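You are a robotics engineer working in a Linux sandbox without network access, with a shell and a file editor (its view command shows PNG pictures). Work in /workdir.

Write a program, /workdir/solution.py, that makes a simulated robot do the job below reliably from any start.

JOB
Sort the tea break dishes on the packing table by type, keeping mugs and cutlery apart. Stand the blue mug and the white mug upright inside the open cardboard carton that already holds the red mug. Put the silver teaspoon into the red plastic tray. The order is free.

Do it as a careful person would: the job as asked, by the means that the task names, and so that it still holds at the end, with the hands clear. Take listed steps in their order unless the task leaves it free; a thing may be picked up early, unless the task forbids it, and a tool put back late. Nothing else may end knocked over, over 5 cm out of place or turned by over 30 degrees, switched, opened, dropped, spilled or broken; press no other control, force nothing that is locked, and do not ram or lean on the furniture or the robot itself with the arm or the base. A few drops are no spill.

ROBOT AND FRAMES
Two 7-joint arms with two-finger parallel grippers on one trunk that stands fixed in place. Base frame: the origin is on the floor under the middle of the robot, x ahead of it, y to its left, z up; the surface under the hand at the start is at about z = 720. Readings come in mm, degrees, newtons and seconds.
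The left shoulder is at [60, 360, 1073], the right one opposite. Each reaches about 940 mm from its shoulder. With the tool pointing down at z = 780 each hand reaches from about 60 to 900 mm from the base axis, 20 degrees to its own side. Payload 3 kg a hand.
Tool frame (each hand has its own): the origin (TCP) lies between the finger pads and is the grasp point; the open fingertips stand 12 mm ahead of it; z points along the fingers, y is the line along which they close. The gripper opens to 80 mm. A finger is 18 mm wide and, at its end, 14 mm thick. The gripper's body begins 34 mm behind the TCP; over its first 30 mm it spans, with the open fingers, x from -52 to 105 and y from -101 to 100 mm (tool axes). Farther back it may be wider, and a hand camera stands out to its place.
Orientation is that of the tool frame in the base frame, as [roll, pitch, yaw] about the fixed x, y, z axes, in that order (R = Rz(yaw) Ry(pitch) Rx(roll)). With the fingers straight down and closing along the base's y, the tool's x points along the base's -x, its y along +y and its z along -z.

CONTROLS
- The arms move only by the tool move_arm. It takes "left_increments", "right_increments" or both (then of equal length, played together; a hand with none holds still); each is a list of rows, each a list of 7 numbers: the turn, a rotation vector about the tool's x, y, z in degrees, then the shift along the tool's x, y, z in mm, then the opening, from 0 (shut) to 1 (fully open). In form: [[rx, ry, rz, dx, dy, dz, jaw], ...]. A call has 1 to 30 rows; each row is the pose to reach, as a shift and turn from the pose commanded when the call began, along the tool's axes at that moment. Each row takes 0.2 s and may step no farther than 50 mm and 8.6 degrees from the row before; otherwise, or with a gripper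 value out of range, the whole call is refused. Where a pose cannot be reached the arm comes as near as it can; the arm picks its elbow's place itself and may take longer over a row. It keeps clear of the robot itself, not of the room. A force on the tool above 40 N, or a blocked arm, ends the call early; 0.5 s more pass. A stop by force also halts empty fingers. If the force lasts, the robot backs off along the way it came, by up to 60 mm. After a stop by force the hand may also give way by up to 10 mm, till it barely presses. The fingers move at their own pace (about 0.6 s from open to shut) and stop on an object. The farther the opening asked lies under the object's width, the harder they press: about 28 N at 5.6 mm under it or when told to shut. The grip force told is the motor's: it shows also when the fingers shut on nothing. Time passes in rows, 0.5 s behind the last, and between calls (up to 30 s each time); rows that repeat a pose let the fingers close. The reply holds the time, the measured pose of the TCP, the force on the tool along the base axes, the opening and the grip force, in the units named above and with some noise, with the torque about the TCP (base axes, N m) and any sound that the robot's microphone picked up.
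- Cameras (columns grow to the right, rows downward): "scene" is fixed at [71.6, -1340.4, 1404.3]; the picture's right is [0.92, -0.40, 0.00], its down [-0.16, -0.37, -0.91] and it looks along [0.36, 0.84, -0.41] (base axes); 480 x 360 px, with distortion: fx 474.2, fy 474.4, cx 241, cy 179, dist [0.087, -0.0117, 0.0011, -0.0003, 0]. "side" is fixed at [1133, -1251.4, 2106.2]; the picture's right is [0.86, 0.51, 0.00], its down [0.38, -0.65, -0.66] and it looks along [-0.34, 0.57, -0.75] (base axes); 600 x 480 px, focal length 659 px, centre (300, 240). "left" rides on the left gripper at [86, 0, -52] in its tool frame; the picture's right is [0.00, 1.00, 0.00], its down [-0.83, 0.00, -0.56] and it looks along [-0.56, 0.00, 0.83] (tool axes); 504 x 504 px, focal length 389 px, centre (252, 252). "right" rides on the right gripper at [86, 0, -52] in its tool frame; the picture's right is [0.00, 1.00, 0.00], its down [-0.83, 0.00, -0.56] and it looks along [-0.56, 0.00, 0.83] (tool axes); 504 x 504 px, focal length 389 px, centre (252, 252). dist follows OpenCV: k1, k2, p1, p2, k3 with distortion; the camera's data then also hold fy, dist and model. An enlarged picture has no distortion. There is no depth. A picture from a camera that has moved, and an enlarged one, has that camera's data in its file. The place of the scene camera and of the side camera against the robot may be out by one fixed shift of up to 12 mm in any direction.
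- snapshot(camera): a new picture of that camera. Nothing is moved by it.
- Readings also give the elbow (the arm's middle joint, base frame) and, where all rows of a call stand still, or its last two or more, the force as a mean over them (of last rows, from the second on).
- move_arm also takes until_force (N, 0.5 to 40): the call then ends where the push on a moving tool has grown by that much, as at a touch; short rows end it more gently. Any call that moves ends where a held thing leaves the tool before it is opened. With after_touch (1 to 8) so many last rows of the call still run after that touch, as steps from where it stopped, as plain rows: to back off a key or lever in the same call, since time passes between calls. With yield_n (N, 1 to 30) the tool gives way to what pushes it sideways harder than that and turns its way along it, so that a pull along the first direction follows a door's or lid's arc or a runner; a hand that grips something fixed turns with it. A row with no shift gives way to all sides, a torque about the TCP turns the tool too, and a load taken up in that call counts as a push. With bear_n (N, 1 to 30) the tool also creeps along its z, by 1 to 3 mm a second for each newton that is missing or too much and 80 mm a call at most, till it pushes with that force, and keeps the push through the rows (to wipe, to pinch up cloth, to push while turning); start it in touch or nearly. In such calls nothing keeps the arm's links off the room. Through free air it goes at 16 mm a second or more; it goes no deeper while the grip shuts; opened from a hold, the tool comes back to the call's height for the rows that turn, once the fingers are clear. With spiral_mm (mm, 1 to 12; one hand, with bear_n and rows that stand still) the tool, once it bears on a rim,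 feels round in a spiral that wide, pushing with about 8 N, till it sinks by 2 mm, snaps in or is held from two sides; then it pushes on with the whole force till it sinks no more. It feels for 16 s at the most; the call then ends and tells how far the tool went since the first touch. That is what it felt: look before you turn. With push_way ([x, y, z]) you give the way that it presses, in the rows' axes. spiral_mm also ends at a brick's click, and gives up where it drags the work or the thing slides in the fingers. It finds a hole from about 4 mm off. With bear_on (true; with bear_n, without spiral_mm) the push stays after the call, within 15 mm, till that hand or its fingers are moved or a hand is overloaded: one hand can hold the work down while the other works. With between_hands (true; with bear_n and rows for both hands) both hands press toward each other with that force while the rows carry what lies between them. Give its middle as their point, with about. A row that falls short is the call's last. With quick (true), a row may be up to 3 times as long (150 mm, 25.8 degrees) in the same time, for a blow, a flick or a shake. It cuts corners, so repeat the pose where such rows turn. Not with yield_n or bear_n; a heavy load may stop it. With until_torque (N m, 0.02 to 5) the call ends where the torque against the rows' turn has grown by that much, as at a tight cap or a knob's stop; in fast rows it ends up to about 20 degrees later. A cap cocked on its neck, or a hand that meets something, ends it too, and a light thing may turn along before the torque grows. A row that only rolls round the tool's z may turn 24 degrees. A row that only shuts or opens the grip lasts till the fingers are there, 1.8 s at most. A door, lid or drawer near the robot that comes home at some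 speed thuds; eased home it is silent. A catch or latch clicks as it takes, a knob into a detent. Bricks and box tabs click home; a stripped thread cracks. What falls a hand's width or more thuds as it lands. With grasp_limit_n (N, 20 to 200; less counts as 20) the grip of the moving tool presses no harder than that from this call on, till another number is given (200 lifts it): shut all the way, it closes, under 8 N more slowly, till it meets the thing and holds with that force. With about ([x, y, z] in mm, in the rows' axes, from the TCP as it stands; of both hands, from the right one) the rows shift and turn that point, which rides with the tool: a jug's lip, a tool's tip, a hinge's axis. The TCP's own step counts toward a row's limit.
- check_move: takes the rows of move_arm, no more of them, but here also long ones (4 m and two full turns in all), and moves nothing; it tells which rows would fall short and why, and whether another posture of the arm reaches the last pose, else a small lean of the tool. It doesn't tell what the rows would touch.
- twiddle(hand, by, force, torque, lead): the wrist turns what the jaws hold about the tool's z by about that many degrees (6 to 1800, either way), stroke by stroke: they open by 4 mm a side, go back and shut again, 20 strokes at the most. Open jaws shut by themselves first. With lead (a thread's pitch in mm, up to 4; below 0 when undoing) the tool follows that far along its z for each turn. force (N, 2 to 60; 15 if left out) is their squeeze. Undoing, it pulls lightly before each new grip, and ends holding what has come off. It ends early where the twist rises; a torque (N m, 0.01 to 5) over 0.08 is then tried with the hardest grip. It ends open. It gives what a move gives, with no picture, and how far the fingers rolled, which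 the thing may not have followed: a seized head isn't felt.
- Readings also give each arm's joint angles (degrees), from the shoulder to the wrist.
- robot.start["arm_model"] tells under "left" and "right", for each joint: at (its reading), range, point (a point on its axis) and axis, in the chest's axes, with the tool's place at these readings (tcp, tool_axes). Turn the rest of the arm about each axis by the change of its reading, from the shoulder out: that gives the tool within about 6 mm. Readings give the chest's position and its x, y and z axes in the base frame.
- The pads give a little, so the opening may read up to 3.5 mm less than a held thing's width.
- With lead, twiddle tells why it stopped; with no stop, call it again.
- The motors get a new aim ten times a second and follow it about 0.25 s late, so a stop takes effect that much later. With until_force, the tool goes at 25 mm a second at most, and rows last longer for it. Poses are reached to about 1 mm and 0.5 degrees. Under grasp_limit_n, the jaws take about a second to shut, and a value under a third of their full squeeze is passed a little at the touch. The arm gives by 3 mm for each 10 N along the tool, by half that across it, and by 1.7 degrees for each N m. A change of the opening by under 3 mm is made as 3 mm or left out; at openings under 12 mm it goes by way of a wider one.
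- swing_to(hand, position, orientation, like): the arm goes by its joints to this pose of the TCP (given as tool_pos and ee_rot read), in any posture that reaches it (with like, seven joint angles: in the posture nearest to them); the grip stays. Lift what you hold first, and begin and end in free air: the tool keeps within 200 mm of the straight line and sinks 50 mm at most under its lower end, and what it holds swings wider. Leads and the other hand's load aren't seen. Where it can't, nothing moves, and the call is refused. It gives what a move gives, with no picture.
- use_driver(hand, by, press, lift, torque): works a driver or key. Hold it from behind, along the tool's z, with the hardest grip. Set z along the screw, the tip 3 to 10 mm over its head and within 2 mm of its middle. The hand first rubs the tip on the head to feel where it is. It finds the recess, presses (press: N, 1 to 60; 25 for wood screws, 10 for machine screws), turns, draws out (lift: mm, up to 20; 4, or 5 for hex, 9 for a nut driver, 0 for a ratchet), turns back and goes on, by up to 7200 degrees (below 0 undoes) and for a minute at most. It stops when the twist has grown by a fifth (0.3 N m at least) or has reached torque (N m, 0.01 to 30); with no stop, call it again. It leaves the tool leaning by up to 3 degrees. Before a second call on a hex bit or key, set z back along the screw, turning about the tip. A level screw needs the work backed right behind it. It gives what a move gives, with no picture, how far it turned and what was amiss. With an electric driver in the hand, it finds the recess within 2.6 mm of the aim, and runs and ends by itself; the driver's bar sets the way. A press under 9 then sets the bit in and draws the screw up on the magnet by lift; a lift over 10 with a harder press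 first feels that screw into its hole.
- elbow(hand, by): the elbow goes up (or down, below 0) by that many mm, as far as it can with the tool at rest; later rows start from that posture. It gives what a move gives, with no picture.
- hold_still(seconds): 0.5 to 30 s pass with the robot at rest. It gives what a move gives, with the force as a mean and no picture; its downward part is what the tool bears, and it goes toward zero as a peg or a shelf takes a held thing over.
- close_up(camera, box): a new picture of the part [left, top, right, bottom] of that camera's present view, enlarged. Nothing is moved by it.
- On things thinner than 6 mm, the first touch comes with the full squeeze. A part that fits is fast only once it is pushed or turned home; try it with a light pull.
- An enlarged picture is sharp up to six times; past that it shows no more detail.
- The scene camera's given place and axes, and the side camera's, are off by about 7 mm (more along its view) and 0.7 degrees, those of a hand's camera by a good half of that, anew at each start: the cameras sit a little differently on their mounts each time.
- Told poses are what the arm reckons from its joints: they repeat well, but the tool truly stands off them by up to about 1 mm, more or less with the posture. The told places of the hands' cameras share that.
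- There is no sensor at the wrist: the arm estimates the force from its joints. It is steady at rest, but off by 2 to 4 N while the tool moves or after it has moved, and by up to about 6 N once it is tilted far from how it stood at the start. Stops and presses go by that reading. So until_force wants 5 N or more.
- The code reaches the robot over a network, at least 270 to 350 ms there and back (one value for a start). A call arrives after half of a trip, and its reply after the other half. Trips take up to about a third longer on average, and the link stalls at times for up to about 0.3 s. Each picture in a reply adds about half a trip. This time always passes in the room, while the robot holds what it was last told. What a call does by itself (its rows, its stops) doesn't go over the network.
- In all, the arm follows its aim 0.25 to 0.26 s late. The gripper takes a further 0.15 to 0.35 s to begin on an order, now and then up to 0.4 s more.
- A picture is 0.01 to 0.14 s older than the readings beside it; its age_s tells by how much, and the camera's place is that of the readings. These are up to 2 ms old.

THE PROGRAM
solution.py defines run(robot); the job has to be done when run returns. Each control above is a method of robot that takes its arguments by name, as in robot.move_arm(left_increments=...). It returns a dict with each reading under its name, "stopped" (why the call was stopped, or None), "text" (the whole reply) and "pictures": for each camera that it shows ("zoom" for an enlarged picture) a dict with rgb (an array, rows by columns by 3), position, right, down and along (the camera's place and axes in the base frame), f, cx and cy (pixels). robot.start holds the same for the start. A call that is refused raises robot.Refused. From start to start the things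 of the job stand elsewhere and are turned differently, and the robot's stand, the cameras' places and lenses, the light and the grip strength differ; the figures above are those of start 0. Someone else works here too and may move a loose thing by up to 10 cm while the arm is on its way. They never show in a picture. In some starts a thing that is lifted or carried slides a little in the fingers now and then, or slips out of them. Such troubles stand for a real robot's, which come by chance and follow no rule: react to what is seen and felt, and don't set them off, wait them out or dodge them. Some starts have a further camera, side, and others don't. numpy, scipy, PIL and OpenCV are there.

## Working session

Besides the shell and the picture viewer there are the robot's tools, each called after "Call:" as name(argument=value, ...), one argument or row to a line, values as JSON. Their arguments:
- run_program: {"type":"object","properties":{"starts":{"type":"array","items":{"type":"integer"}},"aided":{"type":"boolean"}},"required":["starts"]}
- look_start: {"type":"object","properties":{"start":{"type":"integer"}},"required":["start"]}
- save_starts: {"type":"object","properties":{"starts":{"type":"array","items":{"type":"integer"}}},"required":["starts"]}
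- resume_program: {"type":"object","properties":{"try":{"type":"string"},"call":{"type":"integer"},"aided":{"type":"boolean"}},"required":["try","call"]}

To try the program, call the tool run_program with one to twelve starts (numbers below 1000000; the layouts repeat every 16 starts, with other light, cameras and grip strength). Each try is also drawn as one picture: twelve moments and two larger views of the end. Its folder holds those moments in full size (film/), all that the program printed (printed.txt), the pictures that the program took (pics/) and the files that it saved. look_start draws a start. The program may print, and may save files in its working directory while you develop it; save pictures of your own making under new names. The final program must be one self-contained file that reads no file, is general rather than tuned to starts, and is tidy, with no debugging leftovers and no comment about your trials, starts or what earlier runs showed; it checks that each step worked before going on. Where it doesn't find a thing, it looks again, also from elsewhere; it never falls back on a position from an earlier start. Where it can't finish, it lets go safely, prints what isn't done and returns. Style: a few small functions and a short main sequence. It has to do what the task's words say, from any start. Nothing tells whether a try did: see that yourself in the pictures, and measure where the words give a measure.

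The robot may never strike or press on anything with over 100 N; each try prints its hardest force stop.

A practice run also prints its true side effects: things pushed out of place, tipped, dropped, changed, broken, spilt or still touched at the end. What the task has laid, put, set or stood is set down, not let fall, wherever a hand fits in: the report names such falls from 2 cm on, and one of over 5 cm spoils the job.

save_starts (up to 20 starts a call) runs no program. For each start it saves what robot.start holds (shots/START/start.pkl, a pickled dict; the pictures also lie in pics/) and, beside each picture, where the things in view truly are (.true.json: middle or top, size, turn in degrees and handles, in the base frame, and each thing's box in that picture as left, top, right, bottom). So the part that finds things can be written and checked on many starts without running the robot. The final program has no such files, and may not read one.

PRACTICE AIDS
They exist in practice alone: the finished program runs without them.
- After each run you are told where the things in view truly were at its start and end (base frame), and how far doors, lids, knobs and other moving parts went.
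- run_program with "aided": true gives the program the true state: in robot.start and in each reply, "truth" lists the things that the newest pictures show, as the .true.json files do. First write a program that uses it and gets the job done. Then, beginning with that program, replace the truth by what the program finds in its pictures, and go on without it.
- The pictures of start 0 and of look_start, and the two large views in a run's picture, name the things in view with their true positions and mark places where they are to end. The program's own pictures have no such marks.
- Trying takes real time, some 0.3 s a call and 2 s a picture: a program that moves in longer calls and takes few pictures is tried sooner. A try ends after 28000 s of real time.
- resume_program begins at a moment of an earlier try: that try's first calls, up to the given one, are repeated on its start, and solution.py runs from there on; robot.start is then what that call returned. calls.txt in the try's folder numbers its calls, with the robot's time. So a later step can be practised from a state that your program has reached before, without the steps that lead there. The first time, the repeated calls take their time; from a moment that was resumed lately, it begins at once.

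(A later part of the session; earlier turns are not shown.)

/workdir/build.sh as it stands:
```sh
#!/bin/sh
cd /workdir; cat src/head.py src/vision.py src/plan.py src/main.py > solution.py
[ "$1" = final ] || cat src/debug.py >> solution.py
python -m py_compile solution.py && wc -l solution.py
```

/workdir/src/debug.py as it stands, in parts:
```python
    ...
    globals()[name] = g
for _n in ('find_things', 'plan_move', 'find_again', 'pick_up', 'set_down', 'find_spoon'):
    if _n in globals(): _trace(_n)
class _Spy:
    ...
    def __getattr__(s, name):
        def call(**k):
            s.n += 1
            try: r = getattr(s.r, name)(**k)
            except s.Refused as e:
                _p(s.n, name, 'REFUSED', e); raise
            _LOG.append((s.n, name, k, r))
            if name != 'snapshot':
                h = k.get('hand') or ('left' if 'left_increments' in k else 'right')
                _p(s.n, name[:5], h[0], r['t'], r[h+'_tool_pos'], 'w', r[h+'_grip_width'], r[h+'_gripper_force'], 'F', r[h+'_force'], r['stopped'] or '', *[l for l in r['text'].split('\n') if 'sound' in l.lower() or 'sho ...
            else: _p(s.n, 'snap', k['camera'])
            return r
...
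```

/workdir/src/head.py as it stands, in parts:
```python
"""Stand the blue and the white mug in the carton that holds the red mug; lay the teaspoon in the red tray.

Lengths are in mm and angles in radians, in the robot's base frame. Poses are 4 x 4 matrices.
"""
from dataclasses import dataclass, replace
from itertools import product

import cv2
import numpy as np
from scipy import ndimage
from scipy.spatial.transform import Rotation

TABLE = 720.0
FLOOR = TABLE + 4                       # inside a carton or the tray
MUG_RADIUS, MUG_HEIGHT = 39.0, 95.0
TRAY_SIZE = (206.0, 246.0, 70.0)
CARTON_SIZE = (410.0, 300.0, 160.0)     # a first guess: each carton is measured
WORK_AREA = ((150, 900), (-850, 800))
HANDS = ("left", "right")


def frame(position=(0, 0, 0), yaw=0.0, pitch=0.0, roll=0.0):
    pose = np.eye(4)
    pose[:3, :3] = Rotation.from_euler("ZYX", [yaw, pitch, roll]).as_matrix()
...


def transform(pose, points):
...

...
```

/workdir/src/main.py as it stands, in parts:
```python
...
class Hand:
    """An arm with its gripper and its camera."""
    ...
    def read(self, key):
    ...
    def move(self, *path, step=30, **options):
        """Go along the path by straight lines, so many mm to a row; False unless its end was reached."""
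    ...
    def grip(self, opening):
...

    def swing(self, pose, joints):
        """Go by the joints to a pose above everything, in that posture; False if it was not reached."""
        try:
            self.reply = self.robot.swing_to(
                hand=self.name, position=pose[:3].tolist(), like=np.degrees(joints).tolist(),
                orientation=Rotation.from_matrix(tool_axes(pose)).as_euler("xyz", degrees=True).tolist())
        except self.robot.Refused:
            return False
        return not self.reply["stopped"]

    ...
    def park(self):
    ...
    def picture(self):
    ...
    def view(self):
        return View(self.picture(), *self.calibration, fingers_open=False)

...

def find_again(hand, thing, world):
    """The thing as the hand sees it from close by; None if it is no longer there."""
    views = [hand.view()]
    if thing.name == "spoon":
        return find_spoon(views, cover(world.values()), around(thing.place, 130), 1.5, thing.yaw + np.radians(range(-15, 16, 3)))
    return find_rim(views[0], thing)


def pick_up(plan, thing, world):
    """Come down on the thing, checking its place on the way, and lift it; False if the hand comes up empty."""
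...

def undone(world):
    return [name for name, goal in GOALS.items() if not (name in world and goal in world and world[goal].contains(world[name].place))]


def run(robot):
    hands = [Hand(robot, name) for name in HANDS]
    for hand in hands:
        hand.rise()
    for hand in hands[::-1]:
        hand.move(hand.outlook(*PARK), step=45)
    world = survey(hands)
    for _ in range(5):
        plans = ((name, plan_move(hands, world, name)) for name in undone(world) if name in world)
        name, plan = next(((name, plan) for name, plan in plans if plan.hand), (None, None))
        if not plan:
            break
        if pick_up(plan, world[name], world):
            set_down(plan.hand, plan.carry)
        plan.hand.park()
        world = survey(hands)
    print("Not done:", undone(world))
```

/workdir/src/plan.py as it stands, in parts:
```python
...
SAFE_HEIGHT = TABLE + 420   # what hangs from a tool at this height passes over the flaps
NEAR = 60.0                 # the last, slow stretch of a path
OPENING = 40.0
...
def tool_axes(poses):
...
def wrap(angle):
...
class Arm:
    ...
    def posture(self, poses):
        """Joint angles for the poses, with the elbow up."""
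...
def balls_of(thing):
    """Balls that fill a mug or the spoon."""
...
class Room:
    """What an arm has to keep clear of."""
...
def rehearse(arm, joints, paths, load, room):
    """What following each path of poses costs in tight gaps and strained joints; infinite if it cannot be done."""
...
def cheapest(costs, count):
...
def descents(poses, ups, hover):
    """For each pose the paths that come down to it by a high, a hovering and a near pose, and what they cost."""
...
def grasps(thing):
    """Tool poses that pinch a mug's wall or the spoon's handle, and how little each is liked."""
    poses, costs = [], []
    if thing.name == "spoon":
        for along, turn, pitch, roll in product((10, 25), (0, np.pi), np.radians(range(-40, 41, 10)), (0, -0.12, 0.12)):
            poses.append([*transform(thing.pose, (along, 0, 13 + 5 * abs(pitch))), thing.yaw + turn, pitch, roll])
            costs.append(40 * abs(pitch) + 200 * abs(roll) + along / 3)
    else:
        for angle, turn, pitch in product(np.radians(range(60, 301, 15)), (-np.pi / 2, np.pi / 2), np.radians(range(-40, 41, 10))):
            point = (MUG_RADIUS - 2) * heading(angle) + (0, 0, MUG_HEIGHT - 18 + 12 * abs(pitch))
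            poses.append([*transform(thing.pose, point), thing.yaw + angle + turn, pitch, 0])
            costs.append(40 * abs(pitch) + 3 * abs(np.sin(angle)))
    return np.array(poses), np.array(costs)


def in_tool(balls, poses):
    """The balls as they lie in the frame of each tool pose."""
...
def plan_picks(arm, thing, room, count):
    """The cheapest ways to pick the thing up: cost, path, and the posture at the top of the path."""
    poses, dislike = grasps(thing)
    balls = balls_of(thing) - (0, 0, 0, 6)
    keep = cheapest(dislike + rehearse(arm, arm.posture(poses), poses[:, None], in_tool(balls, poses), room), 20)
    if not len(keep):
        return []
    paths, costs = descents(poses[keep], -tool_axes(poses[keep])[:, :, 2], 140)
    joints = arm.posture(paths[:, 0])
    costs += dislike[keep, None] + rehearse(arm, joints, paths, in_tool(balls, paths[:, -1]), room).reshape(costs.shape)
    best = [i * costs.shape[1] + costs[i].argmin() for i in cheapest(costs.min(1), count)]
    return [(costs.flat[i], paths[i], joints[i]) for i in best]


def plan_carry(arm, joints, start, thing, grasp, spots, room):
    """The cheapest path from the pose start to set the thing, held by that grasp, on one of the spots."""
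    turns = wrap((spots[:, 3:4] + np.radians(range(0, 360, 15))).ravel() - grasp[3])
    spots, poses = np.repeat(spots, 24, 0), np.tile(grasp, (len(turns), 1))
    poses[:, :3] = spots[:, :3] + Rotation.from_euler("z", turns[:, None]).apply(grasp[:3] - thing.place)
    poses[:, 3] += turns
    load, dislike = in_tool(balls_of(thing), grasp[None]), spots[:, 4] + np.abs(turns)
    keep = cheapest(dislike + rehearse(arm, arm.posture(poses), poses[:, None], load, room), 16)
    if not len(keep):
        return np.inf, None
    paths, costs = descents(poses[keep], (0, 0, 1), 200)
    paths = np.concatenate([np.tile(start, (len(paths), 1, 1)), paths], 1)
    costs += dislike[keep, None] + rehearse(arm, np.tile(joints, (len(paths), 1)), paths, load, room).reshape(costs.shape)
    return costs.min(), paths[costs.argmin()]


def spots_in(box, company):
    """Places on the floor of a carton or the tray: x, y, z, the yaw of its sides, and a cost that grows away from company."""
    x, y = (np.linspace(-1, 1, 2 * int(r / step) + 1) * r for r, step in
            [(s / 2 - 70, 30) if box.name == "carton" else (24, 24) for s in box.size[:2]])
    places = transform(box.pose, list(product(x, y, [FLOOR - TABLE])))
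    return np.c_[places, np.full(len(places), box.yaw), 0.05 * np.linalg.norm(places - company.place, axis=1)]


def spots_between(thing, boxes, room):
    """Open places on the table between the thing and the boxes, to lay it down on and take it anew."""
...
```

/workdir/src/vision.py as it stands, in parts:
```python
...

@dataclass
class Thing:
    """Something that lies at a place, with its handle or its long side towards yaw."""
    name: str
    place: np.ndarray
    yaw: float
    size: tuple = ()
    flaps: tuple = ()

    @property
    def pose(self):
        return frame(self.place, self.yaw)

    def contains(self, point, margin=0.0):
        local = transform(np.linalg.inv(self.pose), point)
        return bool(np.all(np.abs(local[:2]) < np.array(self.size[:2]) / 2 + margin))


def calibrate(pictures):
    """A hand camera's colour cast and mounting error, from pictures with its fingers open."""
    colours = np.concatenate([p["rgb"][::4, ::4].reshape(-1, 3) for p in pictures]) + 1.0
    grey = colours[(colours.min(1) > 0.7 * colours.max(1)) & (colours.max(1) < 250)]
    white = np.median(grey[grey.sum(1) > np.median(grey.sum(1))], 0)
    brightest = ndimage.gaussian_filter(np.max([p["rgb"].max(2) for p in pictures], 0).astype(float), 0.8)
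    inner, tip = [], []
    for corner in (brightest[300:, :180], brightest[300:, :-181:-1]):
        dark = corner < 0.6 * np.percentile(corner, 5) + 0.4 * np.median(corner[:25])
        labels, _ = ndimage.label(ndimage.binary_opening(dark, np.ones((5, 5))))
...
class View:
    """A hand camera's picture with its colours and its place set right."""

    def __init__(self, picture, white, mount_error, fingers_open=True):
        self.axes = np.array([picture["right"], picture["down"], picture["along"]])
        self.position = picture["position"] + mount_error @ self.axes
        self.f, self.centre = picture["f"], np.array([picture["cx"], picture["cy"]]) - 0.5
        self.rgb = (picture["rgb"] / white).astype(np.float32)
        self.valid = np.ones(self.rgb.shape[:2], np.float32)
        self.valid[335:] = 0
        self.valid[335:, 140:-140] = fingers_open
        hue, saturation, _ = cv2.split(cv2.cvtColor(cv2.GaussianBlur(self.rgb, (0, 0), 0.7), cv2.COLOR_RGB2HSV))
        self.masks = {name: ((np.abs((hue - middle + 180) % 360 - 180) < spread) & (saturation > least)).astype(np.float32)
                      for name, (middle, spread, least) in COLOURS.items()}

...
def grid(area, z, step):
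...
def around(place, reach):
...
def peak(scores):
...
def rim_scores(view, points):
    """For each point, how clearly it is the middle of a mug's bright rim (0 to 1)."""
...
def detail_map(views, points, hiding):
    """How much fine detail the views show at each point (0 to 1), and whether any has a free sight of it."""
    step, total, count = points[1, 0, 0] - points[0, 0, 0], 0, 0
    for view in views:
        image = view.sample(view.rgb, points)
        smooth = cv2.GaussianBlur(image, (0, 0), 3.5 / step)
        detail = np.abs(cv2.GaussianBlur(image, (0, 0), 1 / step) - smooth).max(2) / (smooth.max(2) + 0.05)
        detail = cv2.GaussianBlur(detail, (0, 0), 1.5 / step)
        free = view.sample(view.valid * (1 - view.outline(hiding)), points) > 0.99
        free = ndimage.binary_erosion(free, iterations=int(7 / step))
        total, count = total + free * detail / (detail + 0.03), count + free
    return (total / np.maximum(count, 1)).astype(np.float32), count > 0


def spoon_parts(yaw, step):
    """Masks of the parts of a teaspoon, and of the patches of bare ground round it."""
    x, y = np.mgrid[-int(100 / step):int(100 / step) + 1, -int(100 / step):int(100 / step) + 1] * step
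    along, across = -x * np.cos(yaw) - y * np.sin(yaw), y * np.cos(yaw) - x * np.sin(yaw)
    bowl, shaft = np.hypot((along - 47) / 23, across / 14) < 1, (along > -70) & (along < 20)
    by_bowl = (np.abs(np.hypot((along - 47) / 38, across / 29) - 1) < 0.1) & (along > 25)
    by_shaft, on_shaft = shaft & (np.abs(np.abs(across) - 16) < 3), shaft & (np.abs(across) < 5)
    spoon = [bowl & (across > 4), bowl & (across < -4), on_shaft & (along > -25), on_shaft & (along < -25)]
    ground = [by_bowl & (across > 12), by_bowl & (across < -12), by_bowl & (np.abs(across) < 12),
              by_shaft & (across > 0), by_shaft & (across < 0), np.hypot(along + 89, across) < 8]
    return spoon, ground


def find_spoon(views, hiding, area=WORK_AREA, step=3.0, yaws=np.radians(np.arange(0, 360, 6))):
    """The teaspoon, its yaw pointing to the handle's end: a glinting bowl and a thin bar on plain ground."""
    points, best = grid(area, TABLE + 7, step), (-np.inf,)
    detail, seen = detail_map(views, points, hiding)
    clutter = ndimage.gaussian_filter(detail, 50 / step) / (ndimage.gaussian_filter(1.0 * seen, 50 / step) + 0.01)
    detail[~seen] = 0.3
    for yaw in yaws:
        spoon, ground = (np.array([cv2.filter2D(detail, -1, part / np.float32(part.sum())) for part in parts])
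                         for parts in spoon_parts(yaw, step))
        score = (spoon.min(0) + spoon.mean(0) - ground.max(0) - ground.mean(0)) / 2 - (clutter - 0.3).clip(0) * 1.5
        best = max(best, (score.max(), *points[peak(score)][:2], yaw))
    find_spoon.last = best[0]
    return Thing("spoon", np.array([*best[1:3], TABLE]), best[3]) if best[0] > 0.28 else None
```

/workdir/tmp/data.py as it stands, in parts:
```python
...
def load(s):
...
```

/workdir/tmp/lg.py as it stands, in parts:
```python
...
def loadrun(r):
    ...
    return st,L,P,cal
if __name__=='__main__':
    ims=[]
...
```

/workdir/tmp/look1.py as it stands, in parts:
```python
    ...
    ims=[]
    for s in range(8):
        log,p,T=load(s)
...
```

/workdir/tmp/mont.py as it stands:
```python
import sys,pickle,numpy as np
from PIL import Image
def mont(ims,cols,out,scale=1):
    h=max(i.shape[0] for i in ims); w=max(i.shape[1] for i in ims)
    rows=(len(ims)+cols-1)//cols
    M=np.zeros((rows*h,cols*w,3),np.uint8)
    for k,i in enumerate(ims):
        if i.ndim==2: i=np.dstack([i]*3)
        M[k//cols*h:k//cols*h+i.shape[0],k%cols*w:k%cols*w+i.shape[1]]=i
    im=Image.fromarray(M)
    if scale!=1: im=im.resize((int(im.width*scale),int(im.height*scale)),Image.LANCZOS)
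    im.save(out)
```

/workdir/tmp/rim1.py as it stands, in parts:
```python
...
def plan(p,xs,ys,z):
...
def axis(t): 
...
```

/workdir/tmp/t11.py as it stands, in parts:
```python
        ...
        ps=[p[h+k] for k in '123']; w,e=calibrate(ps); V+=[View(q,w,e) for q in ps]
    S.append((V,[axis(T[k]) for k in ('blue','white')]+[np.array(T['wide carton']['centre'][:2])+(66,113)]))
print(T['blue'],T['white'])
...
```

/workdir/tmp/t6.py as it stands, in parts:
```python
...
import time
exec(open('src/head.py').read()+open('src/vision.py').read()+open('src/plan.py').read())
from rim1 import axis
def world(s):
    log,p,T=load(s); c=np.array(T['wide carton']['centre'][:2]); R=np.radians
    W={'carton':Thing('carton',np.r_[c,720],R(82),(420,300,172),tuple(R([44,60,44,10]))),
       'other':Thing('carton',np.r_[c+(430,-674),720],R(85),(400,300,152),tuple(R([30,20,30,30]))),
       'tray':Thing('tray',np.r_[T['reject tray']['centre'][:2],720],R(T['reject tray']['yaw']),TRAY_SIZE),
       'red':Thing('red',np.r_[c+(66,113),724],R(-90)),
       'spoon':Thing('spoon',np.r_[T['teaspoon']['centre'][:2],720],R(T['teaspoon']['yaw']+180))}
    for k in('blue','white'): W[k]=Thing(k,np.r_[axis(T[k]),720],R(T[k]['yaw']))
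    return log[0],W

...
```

View /workdir/runs/008_start9/film.png

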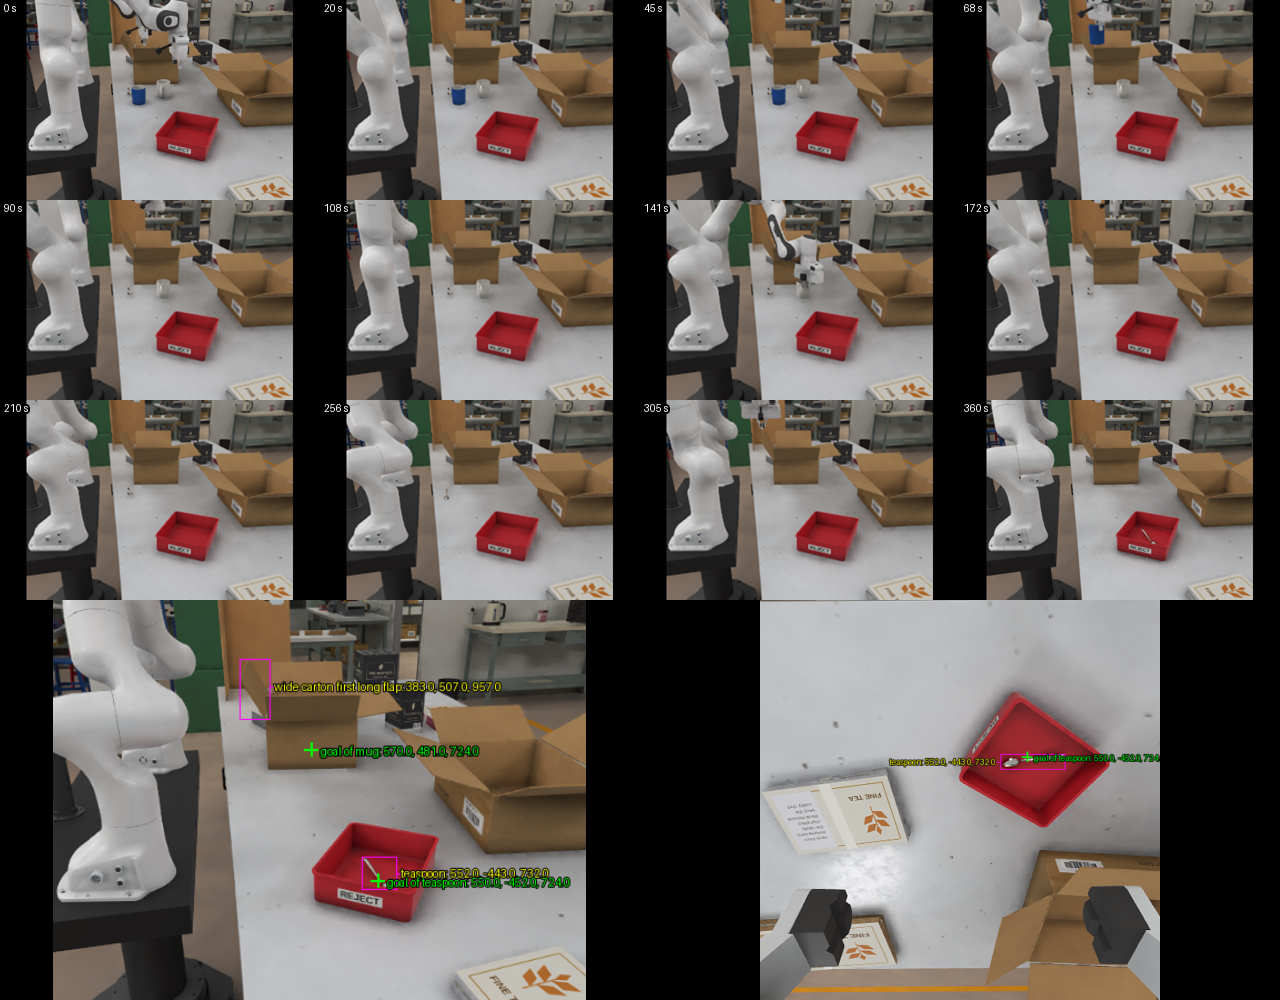

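```bash
cd /workdir; sed -n '/^8[5-9] /,/^10[0-2] /p' runs/008_start9/trace.txt | head -24 | cut -c1-260; grep -E "^  (plan|find_th)" runs/008_start9/trace.txt | tail -5 | cut -c1-250; python tmp/lg.py 4 0.75 008_start9:89,91,118,120 008_start12:88,108 008_start13:90,112 008_start0:111,131,133 008_start13:110
```

```text
85 move_ r 201.1 [328.9, -600.1, 1301.4] w 80.0 0.0 F [-1.8, 0.6, 0.6] 
  find_spoon -> spoon[351, 164]@90 (3s)
  find_things -> red[636, 590]@-90 blue[537, 509]@129 white[555, 374]@3 carton[569, 477]@82 carton[994, -197]@85 tray[554, -454]@147 spoon[351, 164]@90 (5s)
  plan_move -> right cost 87 pick [351, 174, 734, 90, -10, 0] hov [351, 65, 872, 90, -10, 0] place [552, -445, 738, 102, -10, 0] (2s)
86 move_ r 209.6 [328.9, -599.7, 1301.4] w 40.0 0.0 F [-2.2, -0.1, 0.3] 
87 swing r 213.2 [351.2, 64.0, 1139.7] w 40.0 0.1 F [-1.0, 0.0, 0.9] 
88 move_ r 215.9 [350.5, 65.5, 871.8] w 40.0 0.0 F [-0.7, -2.5, 0.2] 
89 snap right
  find_spoon -> spoon[350, 170]@90 (0s)
  find_again -> spoon[350, 170]@90 (2s)
90 move_ r 218.8 [350.9, 170.0, 792.9] w 40.0 0.2 F [-1.6, -0.7, -0.4] 
91 snap right
  find_spoon -> spoon[350, 164]@90 (0s)
  find_again -> spoon[350, 164]@90 (1s)
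92 move_ r 220.6 [350.1, 162.6, 793.6] w 40.0 0.0 F [-0.9, 0.3, -0.7] 
93 move_ r 224.7 [350.6, 173.5, 733.9] w 40.0 0.6 F [-1.1, -1.9, 2.7] 
94 move_ r 226.7 [350.8, 173.3, 733.9] w 5.5 42.1 F [-1.4, -2.3, 3.4] 
95 move_ r 229.6 [350.5, 163.9, 792.4] w 5.5 42.6 F [-0.4, 0.9, -2.0] 
96 move_ r 234.4 [350.2, 63.0, 1120.0] w 0.0 32.3 F [-1.0, -1.3, -1.8] stopped in row 20 (right hand): the held thing left the tool; the commanded pose is now the measured one
97 move_ r 236.5 [350.0, 62.9, 1119.9] w 40.0 0.1 F [-0.8, -1.1, -1.8] 
98 move_ r 241.3 [351.0, 65.0, 962.0] w 40.0 0.0 F [-0.4, 0.1, -1.1] 
99 move_ r 243.4 [351.3, 64.1, 1139.5] w 40.0 0.0 F [-1.4, -2.1, -3.0] 
  pick_up -> False (74s)
100 swing r 247.0 [330.2, -600.7, 1299.5] w 40.0 0.0 F [-0.7, -0.9, -2.2] 
  find_things -> red[636, 590]@-90 blue[537, 509]@129 white[555, 374]@3 carton[569, 477]@82 carton[994, -197]@85 tray[554, -454]@147 spoon[351, 164]@90 (5s)
  plan_move -> right cost 87 pick [351, 174, 734, 90, -10, 0] hov [351, 65, 872, 90, -10, 0] place [552, -445, 738, 102, -10, 0] (2s)
  find_things -> red[636, 590]@-90 blue[537, 509]@129 white[555, 374]@3 carton[568, 477]@82 carton[995, -197]@85 tray[554, -455]@147 spoon[330, 101]@84 (4s)
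  plan_move -> right cost 46 pick [331, 111, 734, 84, -10, 0] hov [329, 87, 872, 84, -10, 0] place [552, -445, 738, 102, -10, 0] (2s)
  find_things -> red[636, 590]@-90 blue[537, 509]@129 white[555, 374]@3 carton[568, 477]@82 carton[996, -197]@85 tray[556, -454]@147 spoon[560, -447]@102 (5s)
```

View /workdir/tmp/a.png

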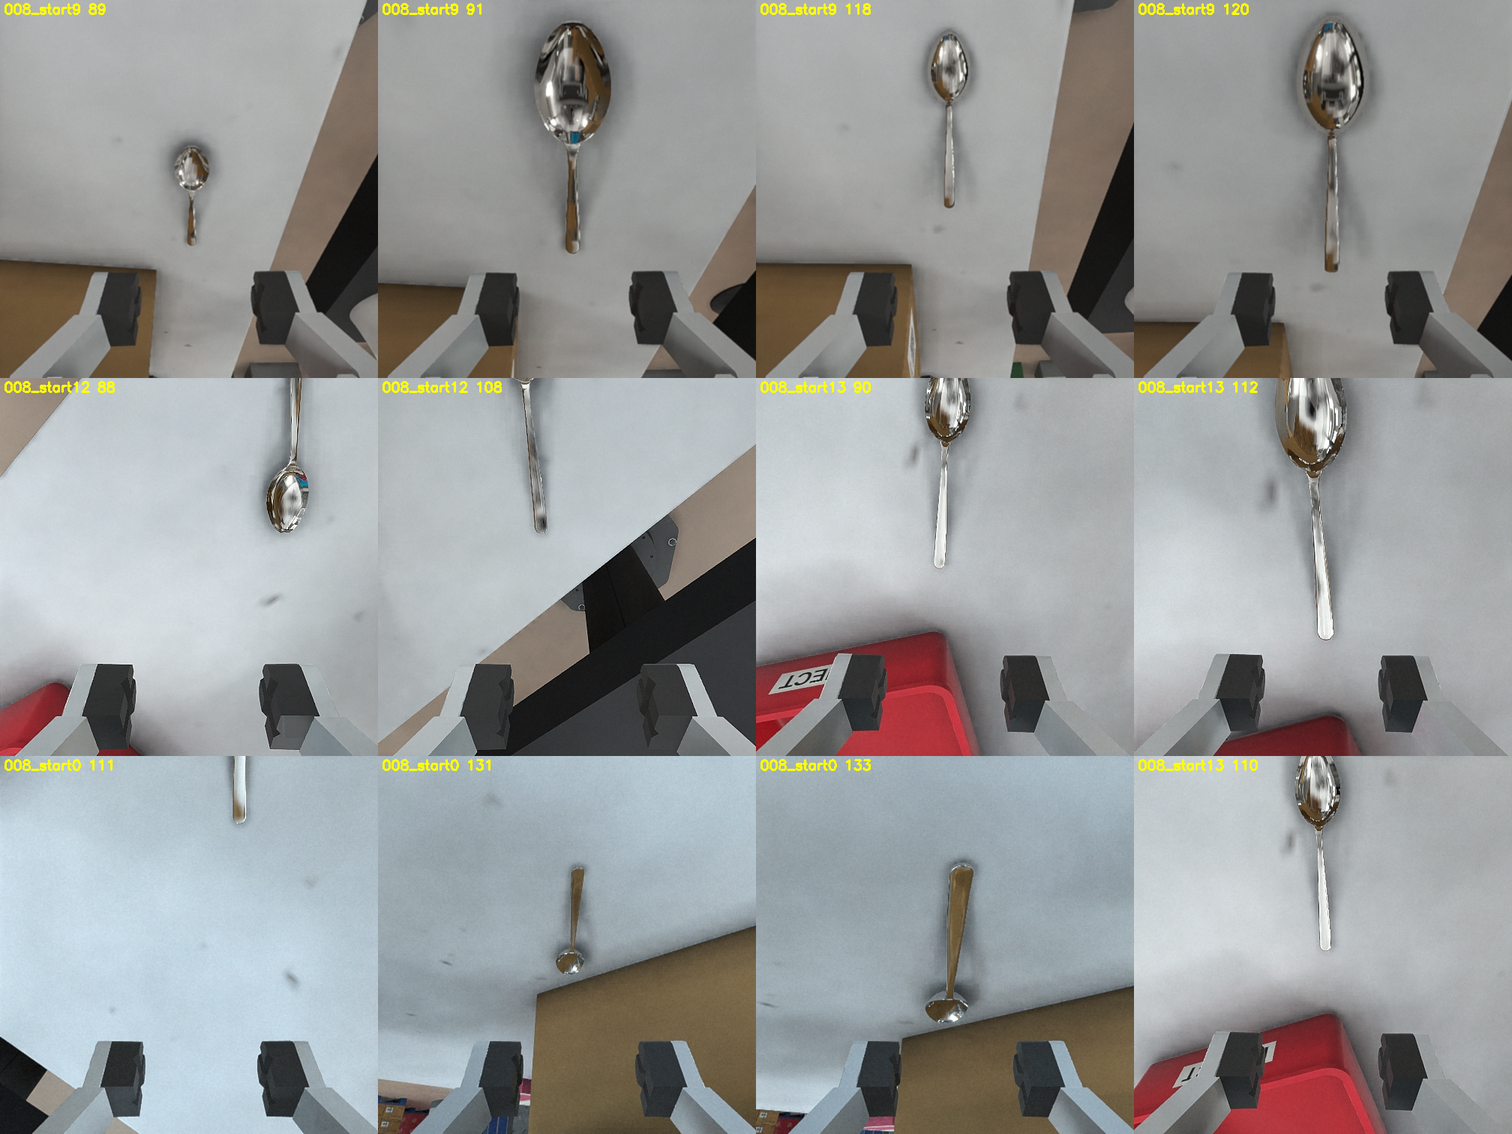

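```bash
cd /workdir; cat > tmp/tx.py <<'E'
import pickle,sys,glob
st,L=pickle.load(open(f'/workdir/runs/{sys.argv[1]}/log.pkl','rb'))
for n,name,k,r in L:
    if str(n) in sys.argv[2:]: print(n,name,{a:b for a,b in k.items() if 'incr' not in a},[a for a in r if not a.startswith(('left','right'))]); print(r['text'][:900])
E
python tmp/tx.py 008_start9 96 130; sed -n '/^6[0-6] /p' runs/008_start12/trace.txt | cut -c1-100; sed -n '/^5[5-9] /p' runs/008_start12/trace.txt | cut -c1-100
```

```text
96 move_arm {} ['stopped', 'text', 't', 'chest position', 'chest axes', 'heard', 'stopped in row 20 (right hand)', 'pictures']
t: 234.4
left_tool_pos: [329.6, 598.6, 1301.8]
left_ee_rot: [-179.8, -0.4, -180.0]
left_force: [-0.5, 0.0, 0.4]
left_torque: [0.03, -0.22, 0.11]
left_grip_width: 80.0
left_gripper_force: 0.1
left_joint angles: [-73.1, -35.4, 20.3, 115.5, 11.5, 98.4, -54.7]
left_elbow: [52.2, 237.0, 1375.1]
right_tool_pos: [350.2, 63.0, 1120.0]
right_ee_rot: [-179.7, 10.2, -90.0]
right_force: [-1.0, -1.3, -1.8]
right_torque: [0.15, -0.24, -0.13]
right_grip_width: 0.0
right_gripper_force: 32.3
right_joint angles: [28.0, -13.7, 24.3, 127.2, 13.8, 57.7, -44.6]
right_elbow: [42.8, -330.9, 1398.1]
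right joints allow a turn about the tool's z of: [190.0, -170.0]
chest position: [0.1, -0.0, 1073.2]
chest axes: [[1.0, 0.0, -0.0001], [0.0, 1.0, 0.0], [0.0001, 0.0, 1.0]]
heard: thud
stopped in row 20 (right hand): the held thing left the tool; the commanded pose is now the measured one
130 move_arm {'until_force': 6} ['stopped', 'text', 't', 'chest position', 'chest axes', 'stopped in row 3 (right hand)', 'pictures']
t: 322.6
left_tool_pos: [330.8, 600.4, 1300.6]
left_ee_rot: [179.9, -0.1, 179.8]
left_force: [0.3, 0.8, -0.4]
left_torque: [-0.04, -0.19, 0.05]
left_grip_width: 80.0
left_gripper_force: 0.1
left_joint angles: [-83.4, -38.0, 26.4, 115.4, 16.0, 99.2, -59.6]
left_elbow: [81.0, 219.9, 1368.1]
right_tool_pos: [552.8, -444.8, 737.8]
right_ee_rot: [179.9, 9.7, -77.9]
right_force: [-1.0, -0.8, 0.0]
right_torque: [0.0, -0.22, 0.02]
right_grip_width: 4.8
right_gripper_force: 41.9
right_joint angles: [6.5, 34.1, -14.4, 128.6, 40.5, 27.1, -145.6]
right_elbow: [303.8, -353.0, 1290.0]
right joints allow a turn about the tool's z of: [280.0, -130.0]
chest position: [-0.1, -0.2, 1073.0]
chest axes: [[1.0, 0.0, 0.0], [0.0, 1.0, 0.0], [0.0, 0.0, 1.0]]
stopped in row 3 (right hand): the force on the tool changed by as much as was asked; the commanded pose now lies on the row's line, as far along as the too
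60 move_ r 135.4 [561.8, -366.6, 797.4] w 5.9 41.4 F [0.5, 0.3, 2.6] 
61 move_ r 138.2 [561.4, -367.6, 856.4] w 5.7 40.8 F [-0.2, -1.0, -4.7] 
62 move_ r 142.2 [562.0, -365.0, 1140.2] w 5.7 40.7 F [1.0, -0.2, -2.8] 
63 move_ r 147.1 [524.9, 127.2, 1139.5] w 5.7 41.6 F [-0.7, -1.7, -2.1] 
64 move_ r 149.5 [521.6, 152.3, 1001.4] w 5.7 40.7 F [0.4, 0.0, -1.8] 
65 move_ r 152.3 [521.1, 150.8, 861.1] w 5.7 40.5 F [-0.1, -0.1, -1.0] 
66 move_ r 156.7 [521.9, 152.1, 813.9] w 5.7 41.5 F [0.7, -1.0, -2.1] stopped in row 18 (right hand)
55 snap right
56 move_ r 128.0 [562.8, -369.5, 856.8] w 40.0 0.1 F [0.3, -0.1, 0.9] 
57 snap right
58 move_ r 129.5 [561.6, -367.9, 857.1] w 40.0 0.1 F [1.5, -1.7, 0.4] 
59 move_ r 133.6 [562.0, -366.9, 797.1] w 40.0 0.1 F [0.2, -1.3, 0.8] 
```

```bash
cd /workdir; python - <<'E'
s=open('src/vision.py').read()
s=s.replace("def __init__(self, picture, white, mount_error, fingers_open=True):","def __init__(self, picture, white, mount_error, opening=80):")
s=s.replace('''        self.valid[335:] = 0
        self.valid[335:, 140:-140] = fingers_open
''','''        self.valid[335:] = np.abs(np.arange(self.valid.shape[1]) - self.centre[0]) < 1.4 * opening  # between the fingers
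''')
s=s.replace('''def find_spoon(views, hiding, area=WORK_AREA, step=3.0, yaws=np.radians(np.arange(0, 360, 6))):''','''def find_spoon(views, hiding, area=WORK_AREA, step=3.0):''')
s=s.replace("    for yaw in yaws:\n","    for yaw in np.radians(range(0, 360, 6)):\n")
s+='''

def find_handle(view, spoon):
    """The spoon with its handle where a close view shows it; None if it is not there."""
    points = transform(spoon.pose, grid(((-20, 66), (-45, 46)), 7, 1))
    stretches = [part.mean(0) for part in np.split(detail_map([view], points, [])[0][10:-10], 3)]
    bars = ndimage.uniform_filter1d(stretches, 9)
    scores = (bars[:, 25:-25] - np.maximum(bars[:, 10:-40], bars[:, 40:-10])).min(0)
    find_handle.last = scores
    return replace(spoon, place=transform(spoon.pose, (0, scores.argmax() - 20, 0))) if scores.max() > 0.12 else None
'''
s=s.replace("    step, total, count = points[1, 0, 0] - points[0, 0, 0], 0, 0","    step, total, count = np.linalg.norm(points[1, 0] - points[0, 0]), 0, 0")
open('src/vision.py','w').write(s)
E
cat > tmp/t15.py <<'E'
from lg import *
R=np.radians
for r,n,pl,yaw in (('008_start9',91,(351,164),90),('008_start9',120,(330,101),84),('008_start13',112,(431,-275),-78),('008_start13',134,(431,-265),-84),('008_start0',133,(556,1),-135)):
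    st,L,P,cal=loadrun(r); c,p=P[n]; v=View(p,*cal[c],40); out=[]
    for d in ((0,0),(10,5),(-10,-8),(40,0),(-40,0),(70,0),(-70,0),(0,40),(30,-30)):
        sp=Thing('spoon',np.r_[pl,720.],R(yaw)); sp.place=transform(sp.pose,(*d,0))
        find_handle(v,sp); out.append((d,round(float(find_handle.last.max()),2),int(find_handle.last.argmax()-20)))
    print(r,n,out)
for r,n,pl in (('008_start9',24,(390,-10)),('008_start9',58,(546,58)),('008_start12',24,(392,-286)),('008_start12',57,(535,-344)),('008_start0',24,(379,-224)),('008_start0',46,(411,-273)),('008_start0',79,(600,-230)),('008_start13',24,(327,-297)),('008_start13',58,(533,-203))):
    st,L,P,cal=loadrun(r)
    if n not in P: n=min(P,key=lambda m:abs(m-n-.1))
    c,p=P[n]; v=View(p,*cal[c],40)
    sc=np.array([rim_scores(v,grid(around(pl,110),z,1.5)) for z in (811,815,819)]); pts=grid(around(pl,110),815,1.5)
    d=np.linalg.norm(pts[...,:2]-pl,axis=2)
    print(r,n,[round(float(sc[:,(d>=a)&(d<b)].max()),2) for a,b in ((0,5),(5,10),(10,15),(15,30),(30,70))],peak(sc)[0],pts[peak(sc)[1:]][:2]-pl)
E
python tmp/t15.py
```

```text
008_start9 91 [((0, 0), 0.48, 1), ((10, 5), 0.49, -4), ((-10, -8), 0.46, 9), ((40, 0), 0.1, -1), ((-40, 0), 0.11, 1), ((70, 0), 0.01, -1), ((-70, 0), 0.02, 2), ((0, 40), -0.01, 3), ((30, -30), -0.01, -14)]
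008_start9 120 [((0, 0), 0.38, 1), ((10, 5), 0.32, -5), ((-10, -8), 0.43, 9), ((40, 0), 0.33, 0), ((-40, 0), 0.26, 1), ((70, 0), 0.1, -4), ((-70, 0), 0.0, -7), ((0, 40), -0.06, 8), ((30, -30), -0.03, -19)]
008_start13 112 [((0, 0), 0.47, 0), ((10, 5), 0.5, -3), ((-10, -8), 0.28, 8), ((40, 0), 0.02, 1), ((-40, 0), 0.19, 4), ((70, 0), 0.01, 1), ((-70, 0), -0.03, -3), ((0, 40), 0.0, 20), ((30, -30), -0.01, -15)]
008_start13 134 [((0, 0), 0.28, 1), ((10, 5), 0.39, -3), ((-10, -8), 0.22, 9), ((40, 0), 0.07, 4), ((-40, 0), 0.17, 0), ((70, 0), 0.01, 3), ((-70, 0), 0.0, -8), ((0, 40), -0.01, 12), ((30, -30), -0.01, -20)]
008_start0 133 [((0, 0), 0.4, -1), ((10, 5), 0.42, -6), ((-10, -8), 0.42, 7), ((40, 0), 0.07, -1), ((-40, 0), 0.19, -3), ((70, 0), 0.0, -8), ((-70, 0), 0.06, -3), ((0, 40), -0.02, 3), ((30, -30), -0.03, -9)]
008_start9 24 [0.45, 0.17, 0.11, 0.11, 0.15] 1 [-0.5  1. ]
008_start9 57 [0.3, 0.2, 0.09, 0.12, 0.1] 1 [ 1. -2.]
008_start12 24 [0.32, 0.14, 0.08, 0.1, 0.09] 1 [-0.5  1. ]
008_start12 57 [0.29, 0.18, 0.1, 0.14, 0.15] 2 [-0.5 -2. ]
008_start0 24 [0.0, 0.01, 0.06, 0.14, 0.18] 0 [ 31.  -51.5]
008_start0 46 [0.41, 0.24, 0.1, 0.11, 0.1] 1 [-0.5  1. ]
008_start0 79 [0.48, 0.21, 0.11, 0.13, 0.09] 2 [1. 1.]
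008_start13 24 [0.36, 0.17, 0.11, 0.16, 0.14] 0 [-2. -2.]
008_start13 58 [0.49, 0.48, 0.14, 0.24, 0.24] 1 [-0.5  4. ]
```

```bash
cd /workdir; python - <<'E'
s=open('src/vision.py').read()
s=s.replace("    find_handle.last = scores\n","").replace("if scores.max() > 0.12 else None","if scores.max() > 0.15 else None")
open('src/vision.py','w').write(s)

s=open('src/plan.py').read()
s=s.replace("NEAR = 60.0                 # the last, slow stretch of a path","NEAR = 60.0                 # the last stretch of a descent")
s=s.replace("MUG_HEIGHT - 18 + 12 * abs(pitch)","MUG_HEIGHT - 21 + 16 * abs(pitch)")
s=s.replace("product((10, 25), (0, np.pi)","product((15, 30), (0, np.pi)").replace("along / 3)","along / 3 - 5)")
s=s.replace("-tool_axes(poses[keep])[:, :, 2], 140)","-tool_axes(poses[keep])[:, :, 2], 110)")
a=s.index("def plan_carry"); b=s.index("def spots_in")
s=s[:a]+'''def plan_carry(arm, joints, pick, thing, spots, room, low):
    """The cheapest descent to set the picked thing on one of the spots, reached from hover to hover or over the top."""
    grasp = pick[-1]
    turns = wrap((spots[:, 3:4] + np.radians(range(0, 360, 15))).ravel() - grasp[3])
    spots, poses = np.repeat(spots, 24, 0), np.tile(grasp, (len(turns), 1))
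    poses[:, :3] = spots[:, :3] + Rotation.from_euler("z", turns[:, None]).apply(grasp[:3] - thing.place)
    poses[:, 3] += turns
    load, dislike = in_tool(balls_of(thing), grasp[None]), spots[:, 4] + np.abs(turns)
    keep = cheapest(dislike + rehearse(arm, arm.posture(poses), poses[:, None], load, room), 16)
    if not len(keep):
        return np.inf, None
    paths, costs = descents(poses[keep], (0, 0, 1), 105 if low else 200)
    lead = np.tile(pick[:1 + low], (len(paths), 1, 1))
    whole = np.concatenate([lead, paths[:, [1, 2, 3, 2, 1, 0]] if low else paths], 1)
    costs += dislike[keep, None] + rehearse(arm, np.tile(joints, (len(paths), 1)), whole, load, room).reshape(costs.shape)
    return costs.min(), paths[costs.argmin()]


'''+s[b:]
a=s.index("@dataclass\nclass Plan")
s=s[:a]+'''@dataclass
class Plan:
    cost: float
    hand: object
    joints: np.ndarray  # at the top of the pick
    pick: np.ndarray    # the high, the hovering, the near and the gripping pose
    drop: np.ndarray    # the same four poses for setting the thing down
    low: bool           # whether it is carried at hovering height


def plan_move(hands, world, name):
    """The best way to bring a thing to its place, or to open table if it cannot get there in one go."""
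    thing, room = world[name], Room([other for key, other in world.items() if key != name])
    picks = [(hand, *pick) for hand in hands for pick in plan_picks(hand.arm, thing, room, 2)]
    if name == "spoon":
        ways = [(spots_in(world["tray"], world["tray"]), low, 0 if low else 60) for low in (True, False)]
    else:
        ways = [(spots_in(world["carton"], world["red"]), False, 0)]
    ways += [(spots_between(thing, (world["tray"], world["carton"]), room), True, 90)]
    best = None
    for (spots, low, detour), (hand, cost, pick, joints) in product(ways, picks):
        if cost + detour < (best.cost if best else np.inf):
            extra, drop = plan_carry(hand.arm, joints, pick, thing, spots, room, low)
            if cost + detour + extra < (best.cost if best else np.inf):
                best = Plan(cost + detour + extra, hand, joints, pick, drop, low)
    return best
'''
open('src/plan.py','w').write(s)

s=open('src/main.py').read()
s=s.replace("return View(self.picture(), *self.calibration, fingers_open=False)","return View(self.picture(), *self.calibration, self.opening)")
a=s.index("def find_again"); b=s.index("def undone")
s=s[:a]+'''def pick_up(plan, thing):
    """Come down on the thing, check that it is still there and lift it a little; False if the hand is empty."""
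    hand, (high, hover, near, grasp) = plan.hand, plan.pick
    hand.grip(OPENING)
    if not (hand.swing(high, plan.joints) and hand.move(hover, near)):
        return False
    seen = (find_handle if thing.name == "spoon" else find_rim)(hand.view(), thing)
    if not seen or np.linalg.norm(seen.place - thing.place) > 20:
        return False
    across = tool_axes(grasp)[:, 1] * (1, 1, 0)
    plan.pick[2:, :3] += across * (across @ (seen.place - thing.place))
    if not (hand.move(near) and hand.move(grasp, step=5, until_force=8)):
        return False
    hand.grip(0)
    return hand.holds() and hand.move(near, step=8) and hand.holds()


def set_down(hand, descent):
    """Lower the load from the hovering pose till it stands; False if it is lost or met something on the way."""
    end = descent[-1]
    hand.move(descent[2], end + (0, 0, 25, 0, 0, 0), step=5, until_force=8) and hand.move(
        end - (0, 0, 10, 0, 0, 0), step=2.5, until_force=6)
    return hand.holds() and hand.read("tool_pos")[2] < end[2] + 30


def leave(plan):
    """Open the fingers and go up by the nearer of the plan's two descents."""
    hand = plan.hand
    here = hand.read("tool_pos")
    descent = min(plan.pick, plan.drop, key=lambda poses: np.linalg.norm(poses[:, :3] - here, axis=1).min())
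    hand.grip(OPENING)
    hand.move(*[pose for pose in descent[2:0:-1] if pose[2] > here[2] - 5], descent[0])
    hand.park()


def carry_out(plan, thing):
    """Pick the thing up and set it down as planned, or else back where it was."""
    hand, way = plan.hand, [plan.pick[1], *([] if plan.low else [plan.pick[0], plan.drop[0]]), plan.drop[1]]
    if pick_up(plan, thing) and not (hand.move(*way, step=25) and set_down(hand, plan.drop)) and hand.holds():
        hand.move(*way[::-1], step=25)
        set_down(hand, plan.pick)
    leave(plan)


'''+s[b:]
s=s.replace('''    def swing(self''','''    def holds(self):
        return self.opening == 0 and self.read("grip_width") > 1.5

    def swing(self''')
s=s.replace('''        name, plan = next(((name, plan) for name, plan in plans if plan.hand), (None, None))
''','''        name, plan = next(((name, plan) for name, plan in plans if plan), (None, None))
''')
s=s.replace('''        if pick_up(plan, world[name], world):
            set_down(plan.hand, plan.carry)
        plan.hand.park()
''','''        carry_out(plan, world[name])
''').replace("range(5):","range(8):")
open('src/main.py','w').write(s)
s=open('src/debug.py').read()
s=s.replace("""'none' if not x.hand else f"{x.hand.name} cost {x.cost:.0f} pick {f(x.pick[-1])} hov {f(x.pick[1])} place {f(x.carry[-1])}\"""","""f"{x.hand.name} cost {x.cost:.0f} low {x.low} pick {f(x.pick[-1])} hov {f(x.pick[1])} place {f(x.drop[-1])}\"""")
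s=s.replace("'find_again',","'find_rim', 'find_handle',")
s=s.replace("r['stopped'] or '', *[l for l in r['text'].split('\\n') if 'sound' in l.lower() or 'short' in l.lower()])","(r['stopped'] or '')[:75], *[l[:150] for l in r['text'].split('\\n') if 'heard' in l.lower() or 'short' in l.lower()])")
open('src/debug.py','w').write(s)
E
./build.sh
cat > tmp/t16.py <<'E'
from lg import *
import data,time
from rim1 import axis
def world(s):
    log,p,T=data.load(s); c=np.array(T['wide carton']['centre'][:2]); R=np.radians
    W={'carton':Thing('carton',np.r_[c,720],R(82),(420,300,172),tuple(R([44,60,44,10]))),
       'other':Thing('carton',np.r_[c+(430,-674),720],R(85),(400,300,152),tuple(R([30,20,30,30]))),
       'tray':Thing('tray',np.r_[T['reject tray']['centre'][:2],720],R(T['reject tray']['yaw']),TRAY_SIZE),
       'red':Thing('red',np.r_[c+(66,113),724],R(-90)),
       'spoon':Thing('spoon',np.r_[T['teaspoon']['centre'][:2],720],R(T['teaspoon']['yaw']+180))}
    for k in('blue','white'): W[k]=Thing(k,np.r_[axis(T[k]),720],R(T[k]['yaw']))
    class Rb: start=log[0]
    return [Hand(Rb,h) for h in HANDS],W
def solve(H,W):
    for it in range(6):
        name,p=next(((n,p) for n in undone(W) if (p:=plan_move(H,W,n))),(None,None))
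        if not p: break
        turn=p.drop[-1,3]-p.pick[-1,3]
        W[name]=replace(W[name],place=(p.drop[-1,:3]+Rotation.from_euler('z',turn).apply(W[name].place-p.pick[-1,:3]))*(1,1,0)+(0,0,720),yaw=W[name].yaw+turn)
        print(f'| {name} {p.hand.name[0]} {p.cost:.0f}',*np.round(np.degrees(p.pick[-1,4:])).astype(int),'low' if p.low else '','RELAY' if name in undone(W) else '',end=' ')
    print('FAIL '+str(undone(W)) if undone(W) else '',end=' ')
if __name__=='__main__':
  for s in map(int,sys.argv[1:]):
    H,W=world(s); t=time.time(); print(s,end=' '); solve(H,W); print(round(time.time()-t),flush=True)
E
export OMP_NUM_THREADS=1 OPENBLAS_NUM_THREADS=1; (python tmp/t16.py 0 1 2 3 4 5 6 7 > tmp/o0.txt 2>&1 & python tmp/t16.py 8 9 10 11 12 13 14 15 > tmp/o1.txt 2>&1; wait); cat tmp/o0.txt tmp/o1.txt
```

```text
808 solution.py
0 | blue l 11 0 0   | white l 36 0 0   | spoon r 177 -20 0 low   9
1 | blue l 13 0 0   | white l 33 0 0   | spoon r 108 -20 0 low   8
2 | blue l 10 0 0   | white l 88 40 0   | spoon r 52 10 0 low   9
3 | blue l 14 0 0   | white l 81 40 0   | spoon r 52 0 0 low   10
4 | blue l 12 0 0   | white l 42 20 0   | spoon r 107 -20 0 low   9
5 | blue l 40 30 0   | white r 29 0 0   | spoon r 104 10 0 low   12
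6 | blue l 12 0 0   | white l 20 0 0   | spoon r 97 -20 0 low   10
7 | blue l 12 0 0   | white r 42 0 0   | spoon r 180 20 0 low   9
8 | blue l 23 10 0   | white l 34 0 0   | spoon r 116 -20 0 low   10
9 | blue l 9 0 0   | white l 30 10 0   | spoon r 96 -20 0 low   9
10 | blue l 19 0 0   | white r 78 40 0   | spoon r 120 -10 0 low   9
11 | blue l 18 0 0   | white l 117 40 0   | spoon r 65 0 0 low   9
12 | blue l 13 0 0   | white r 49 0 0   | spoon r 139 10 0 low   10
13 | blue l 32 10 0   | white r 67 -40 0   | spoon r 66 20 0 low   7
14 | blue l 12 0 0   | white l 125 40 0   | spoon r 47 10 0 low   7
15 | blue l 13 0 0   | white l 77 30 0   | spoon r 78 20 0 low   10
```

```bash
cd /workdir; python - <<'E'
s=open('src/main.py').read()
s=s.replace("def pick_up(plan, thing):\n    \"\"\"Come down on the thing, check that it is still there and lift it a little; False if the hand is empty.\"\"\"","def take(plan, thing):\n    \"\"\"Come down on the thing, check that it is still there and grip it; False if the hand is empty.\"\"\"")
s=s.replace("    return hand.holds() and hand.move(near, step=8) and hand.holds()\n","    return hand.holds()\n")
a=s.index("def carry_out"); b=s.index("def undone")
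s=s[:a]+'''def carry(plan):
    """Lift the gripped thing and set it down as planned, or else back where it was."""
    hand, way = plan.hand, [*plan.pick[2:0:-1], *([] if plan.low else [plan.pick[0], plan.drop[0]]), plan.drop[1]]
    passed = list(takewhile(lambda pose: hand.move(pose, step=25) and hand.holds(), way))
    if not (len(passed) == len(way) and set_down(hand, plan.drop)) and hand.holds():
        hand.move(*passed[:0:-1], way[0], step=25)
        set_down(hand, plan.pick)


'''+s[b:]
s=s.replace("        carry_out(plan, world[name])\n","        if take(plan, world[name]):\n            carry(plan)\n        leave(plan)\n")
open('src/main.py','w').write(s)
s=open('src/head.py').read().replace("import product","import product, takewhile"); open('src/head.py','w').write(s)
s=open('src/debug.py').read().replace("'pick_up'","'take'"); open('src/debug.py','w').write(s)
E
./build.sh
```

```text
810 solution.py
```

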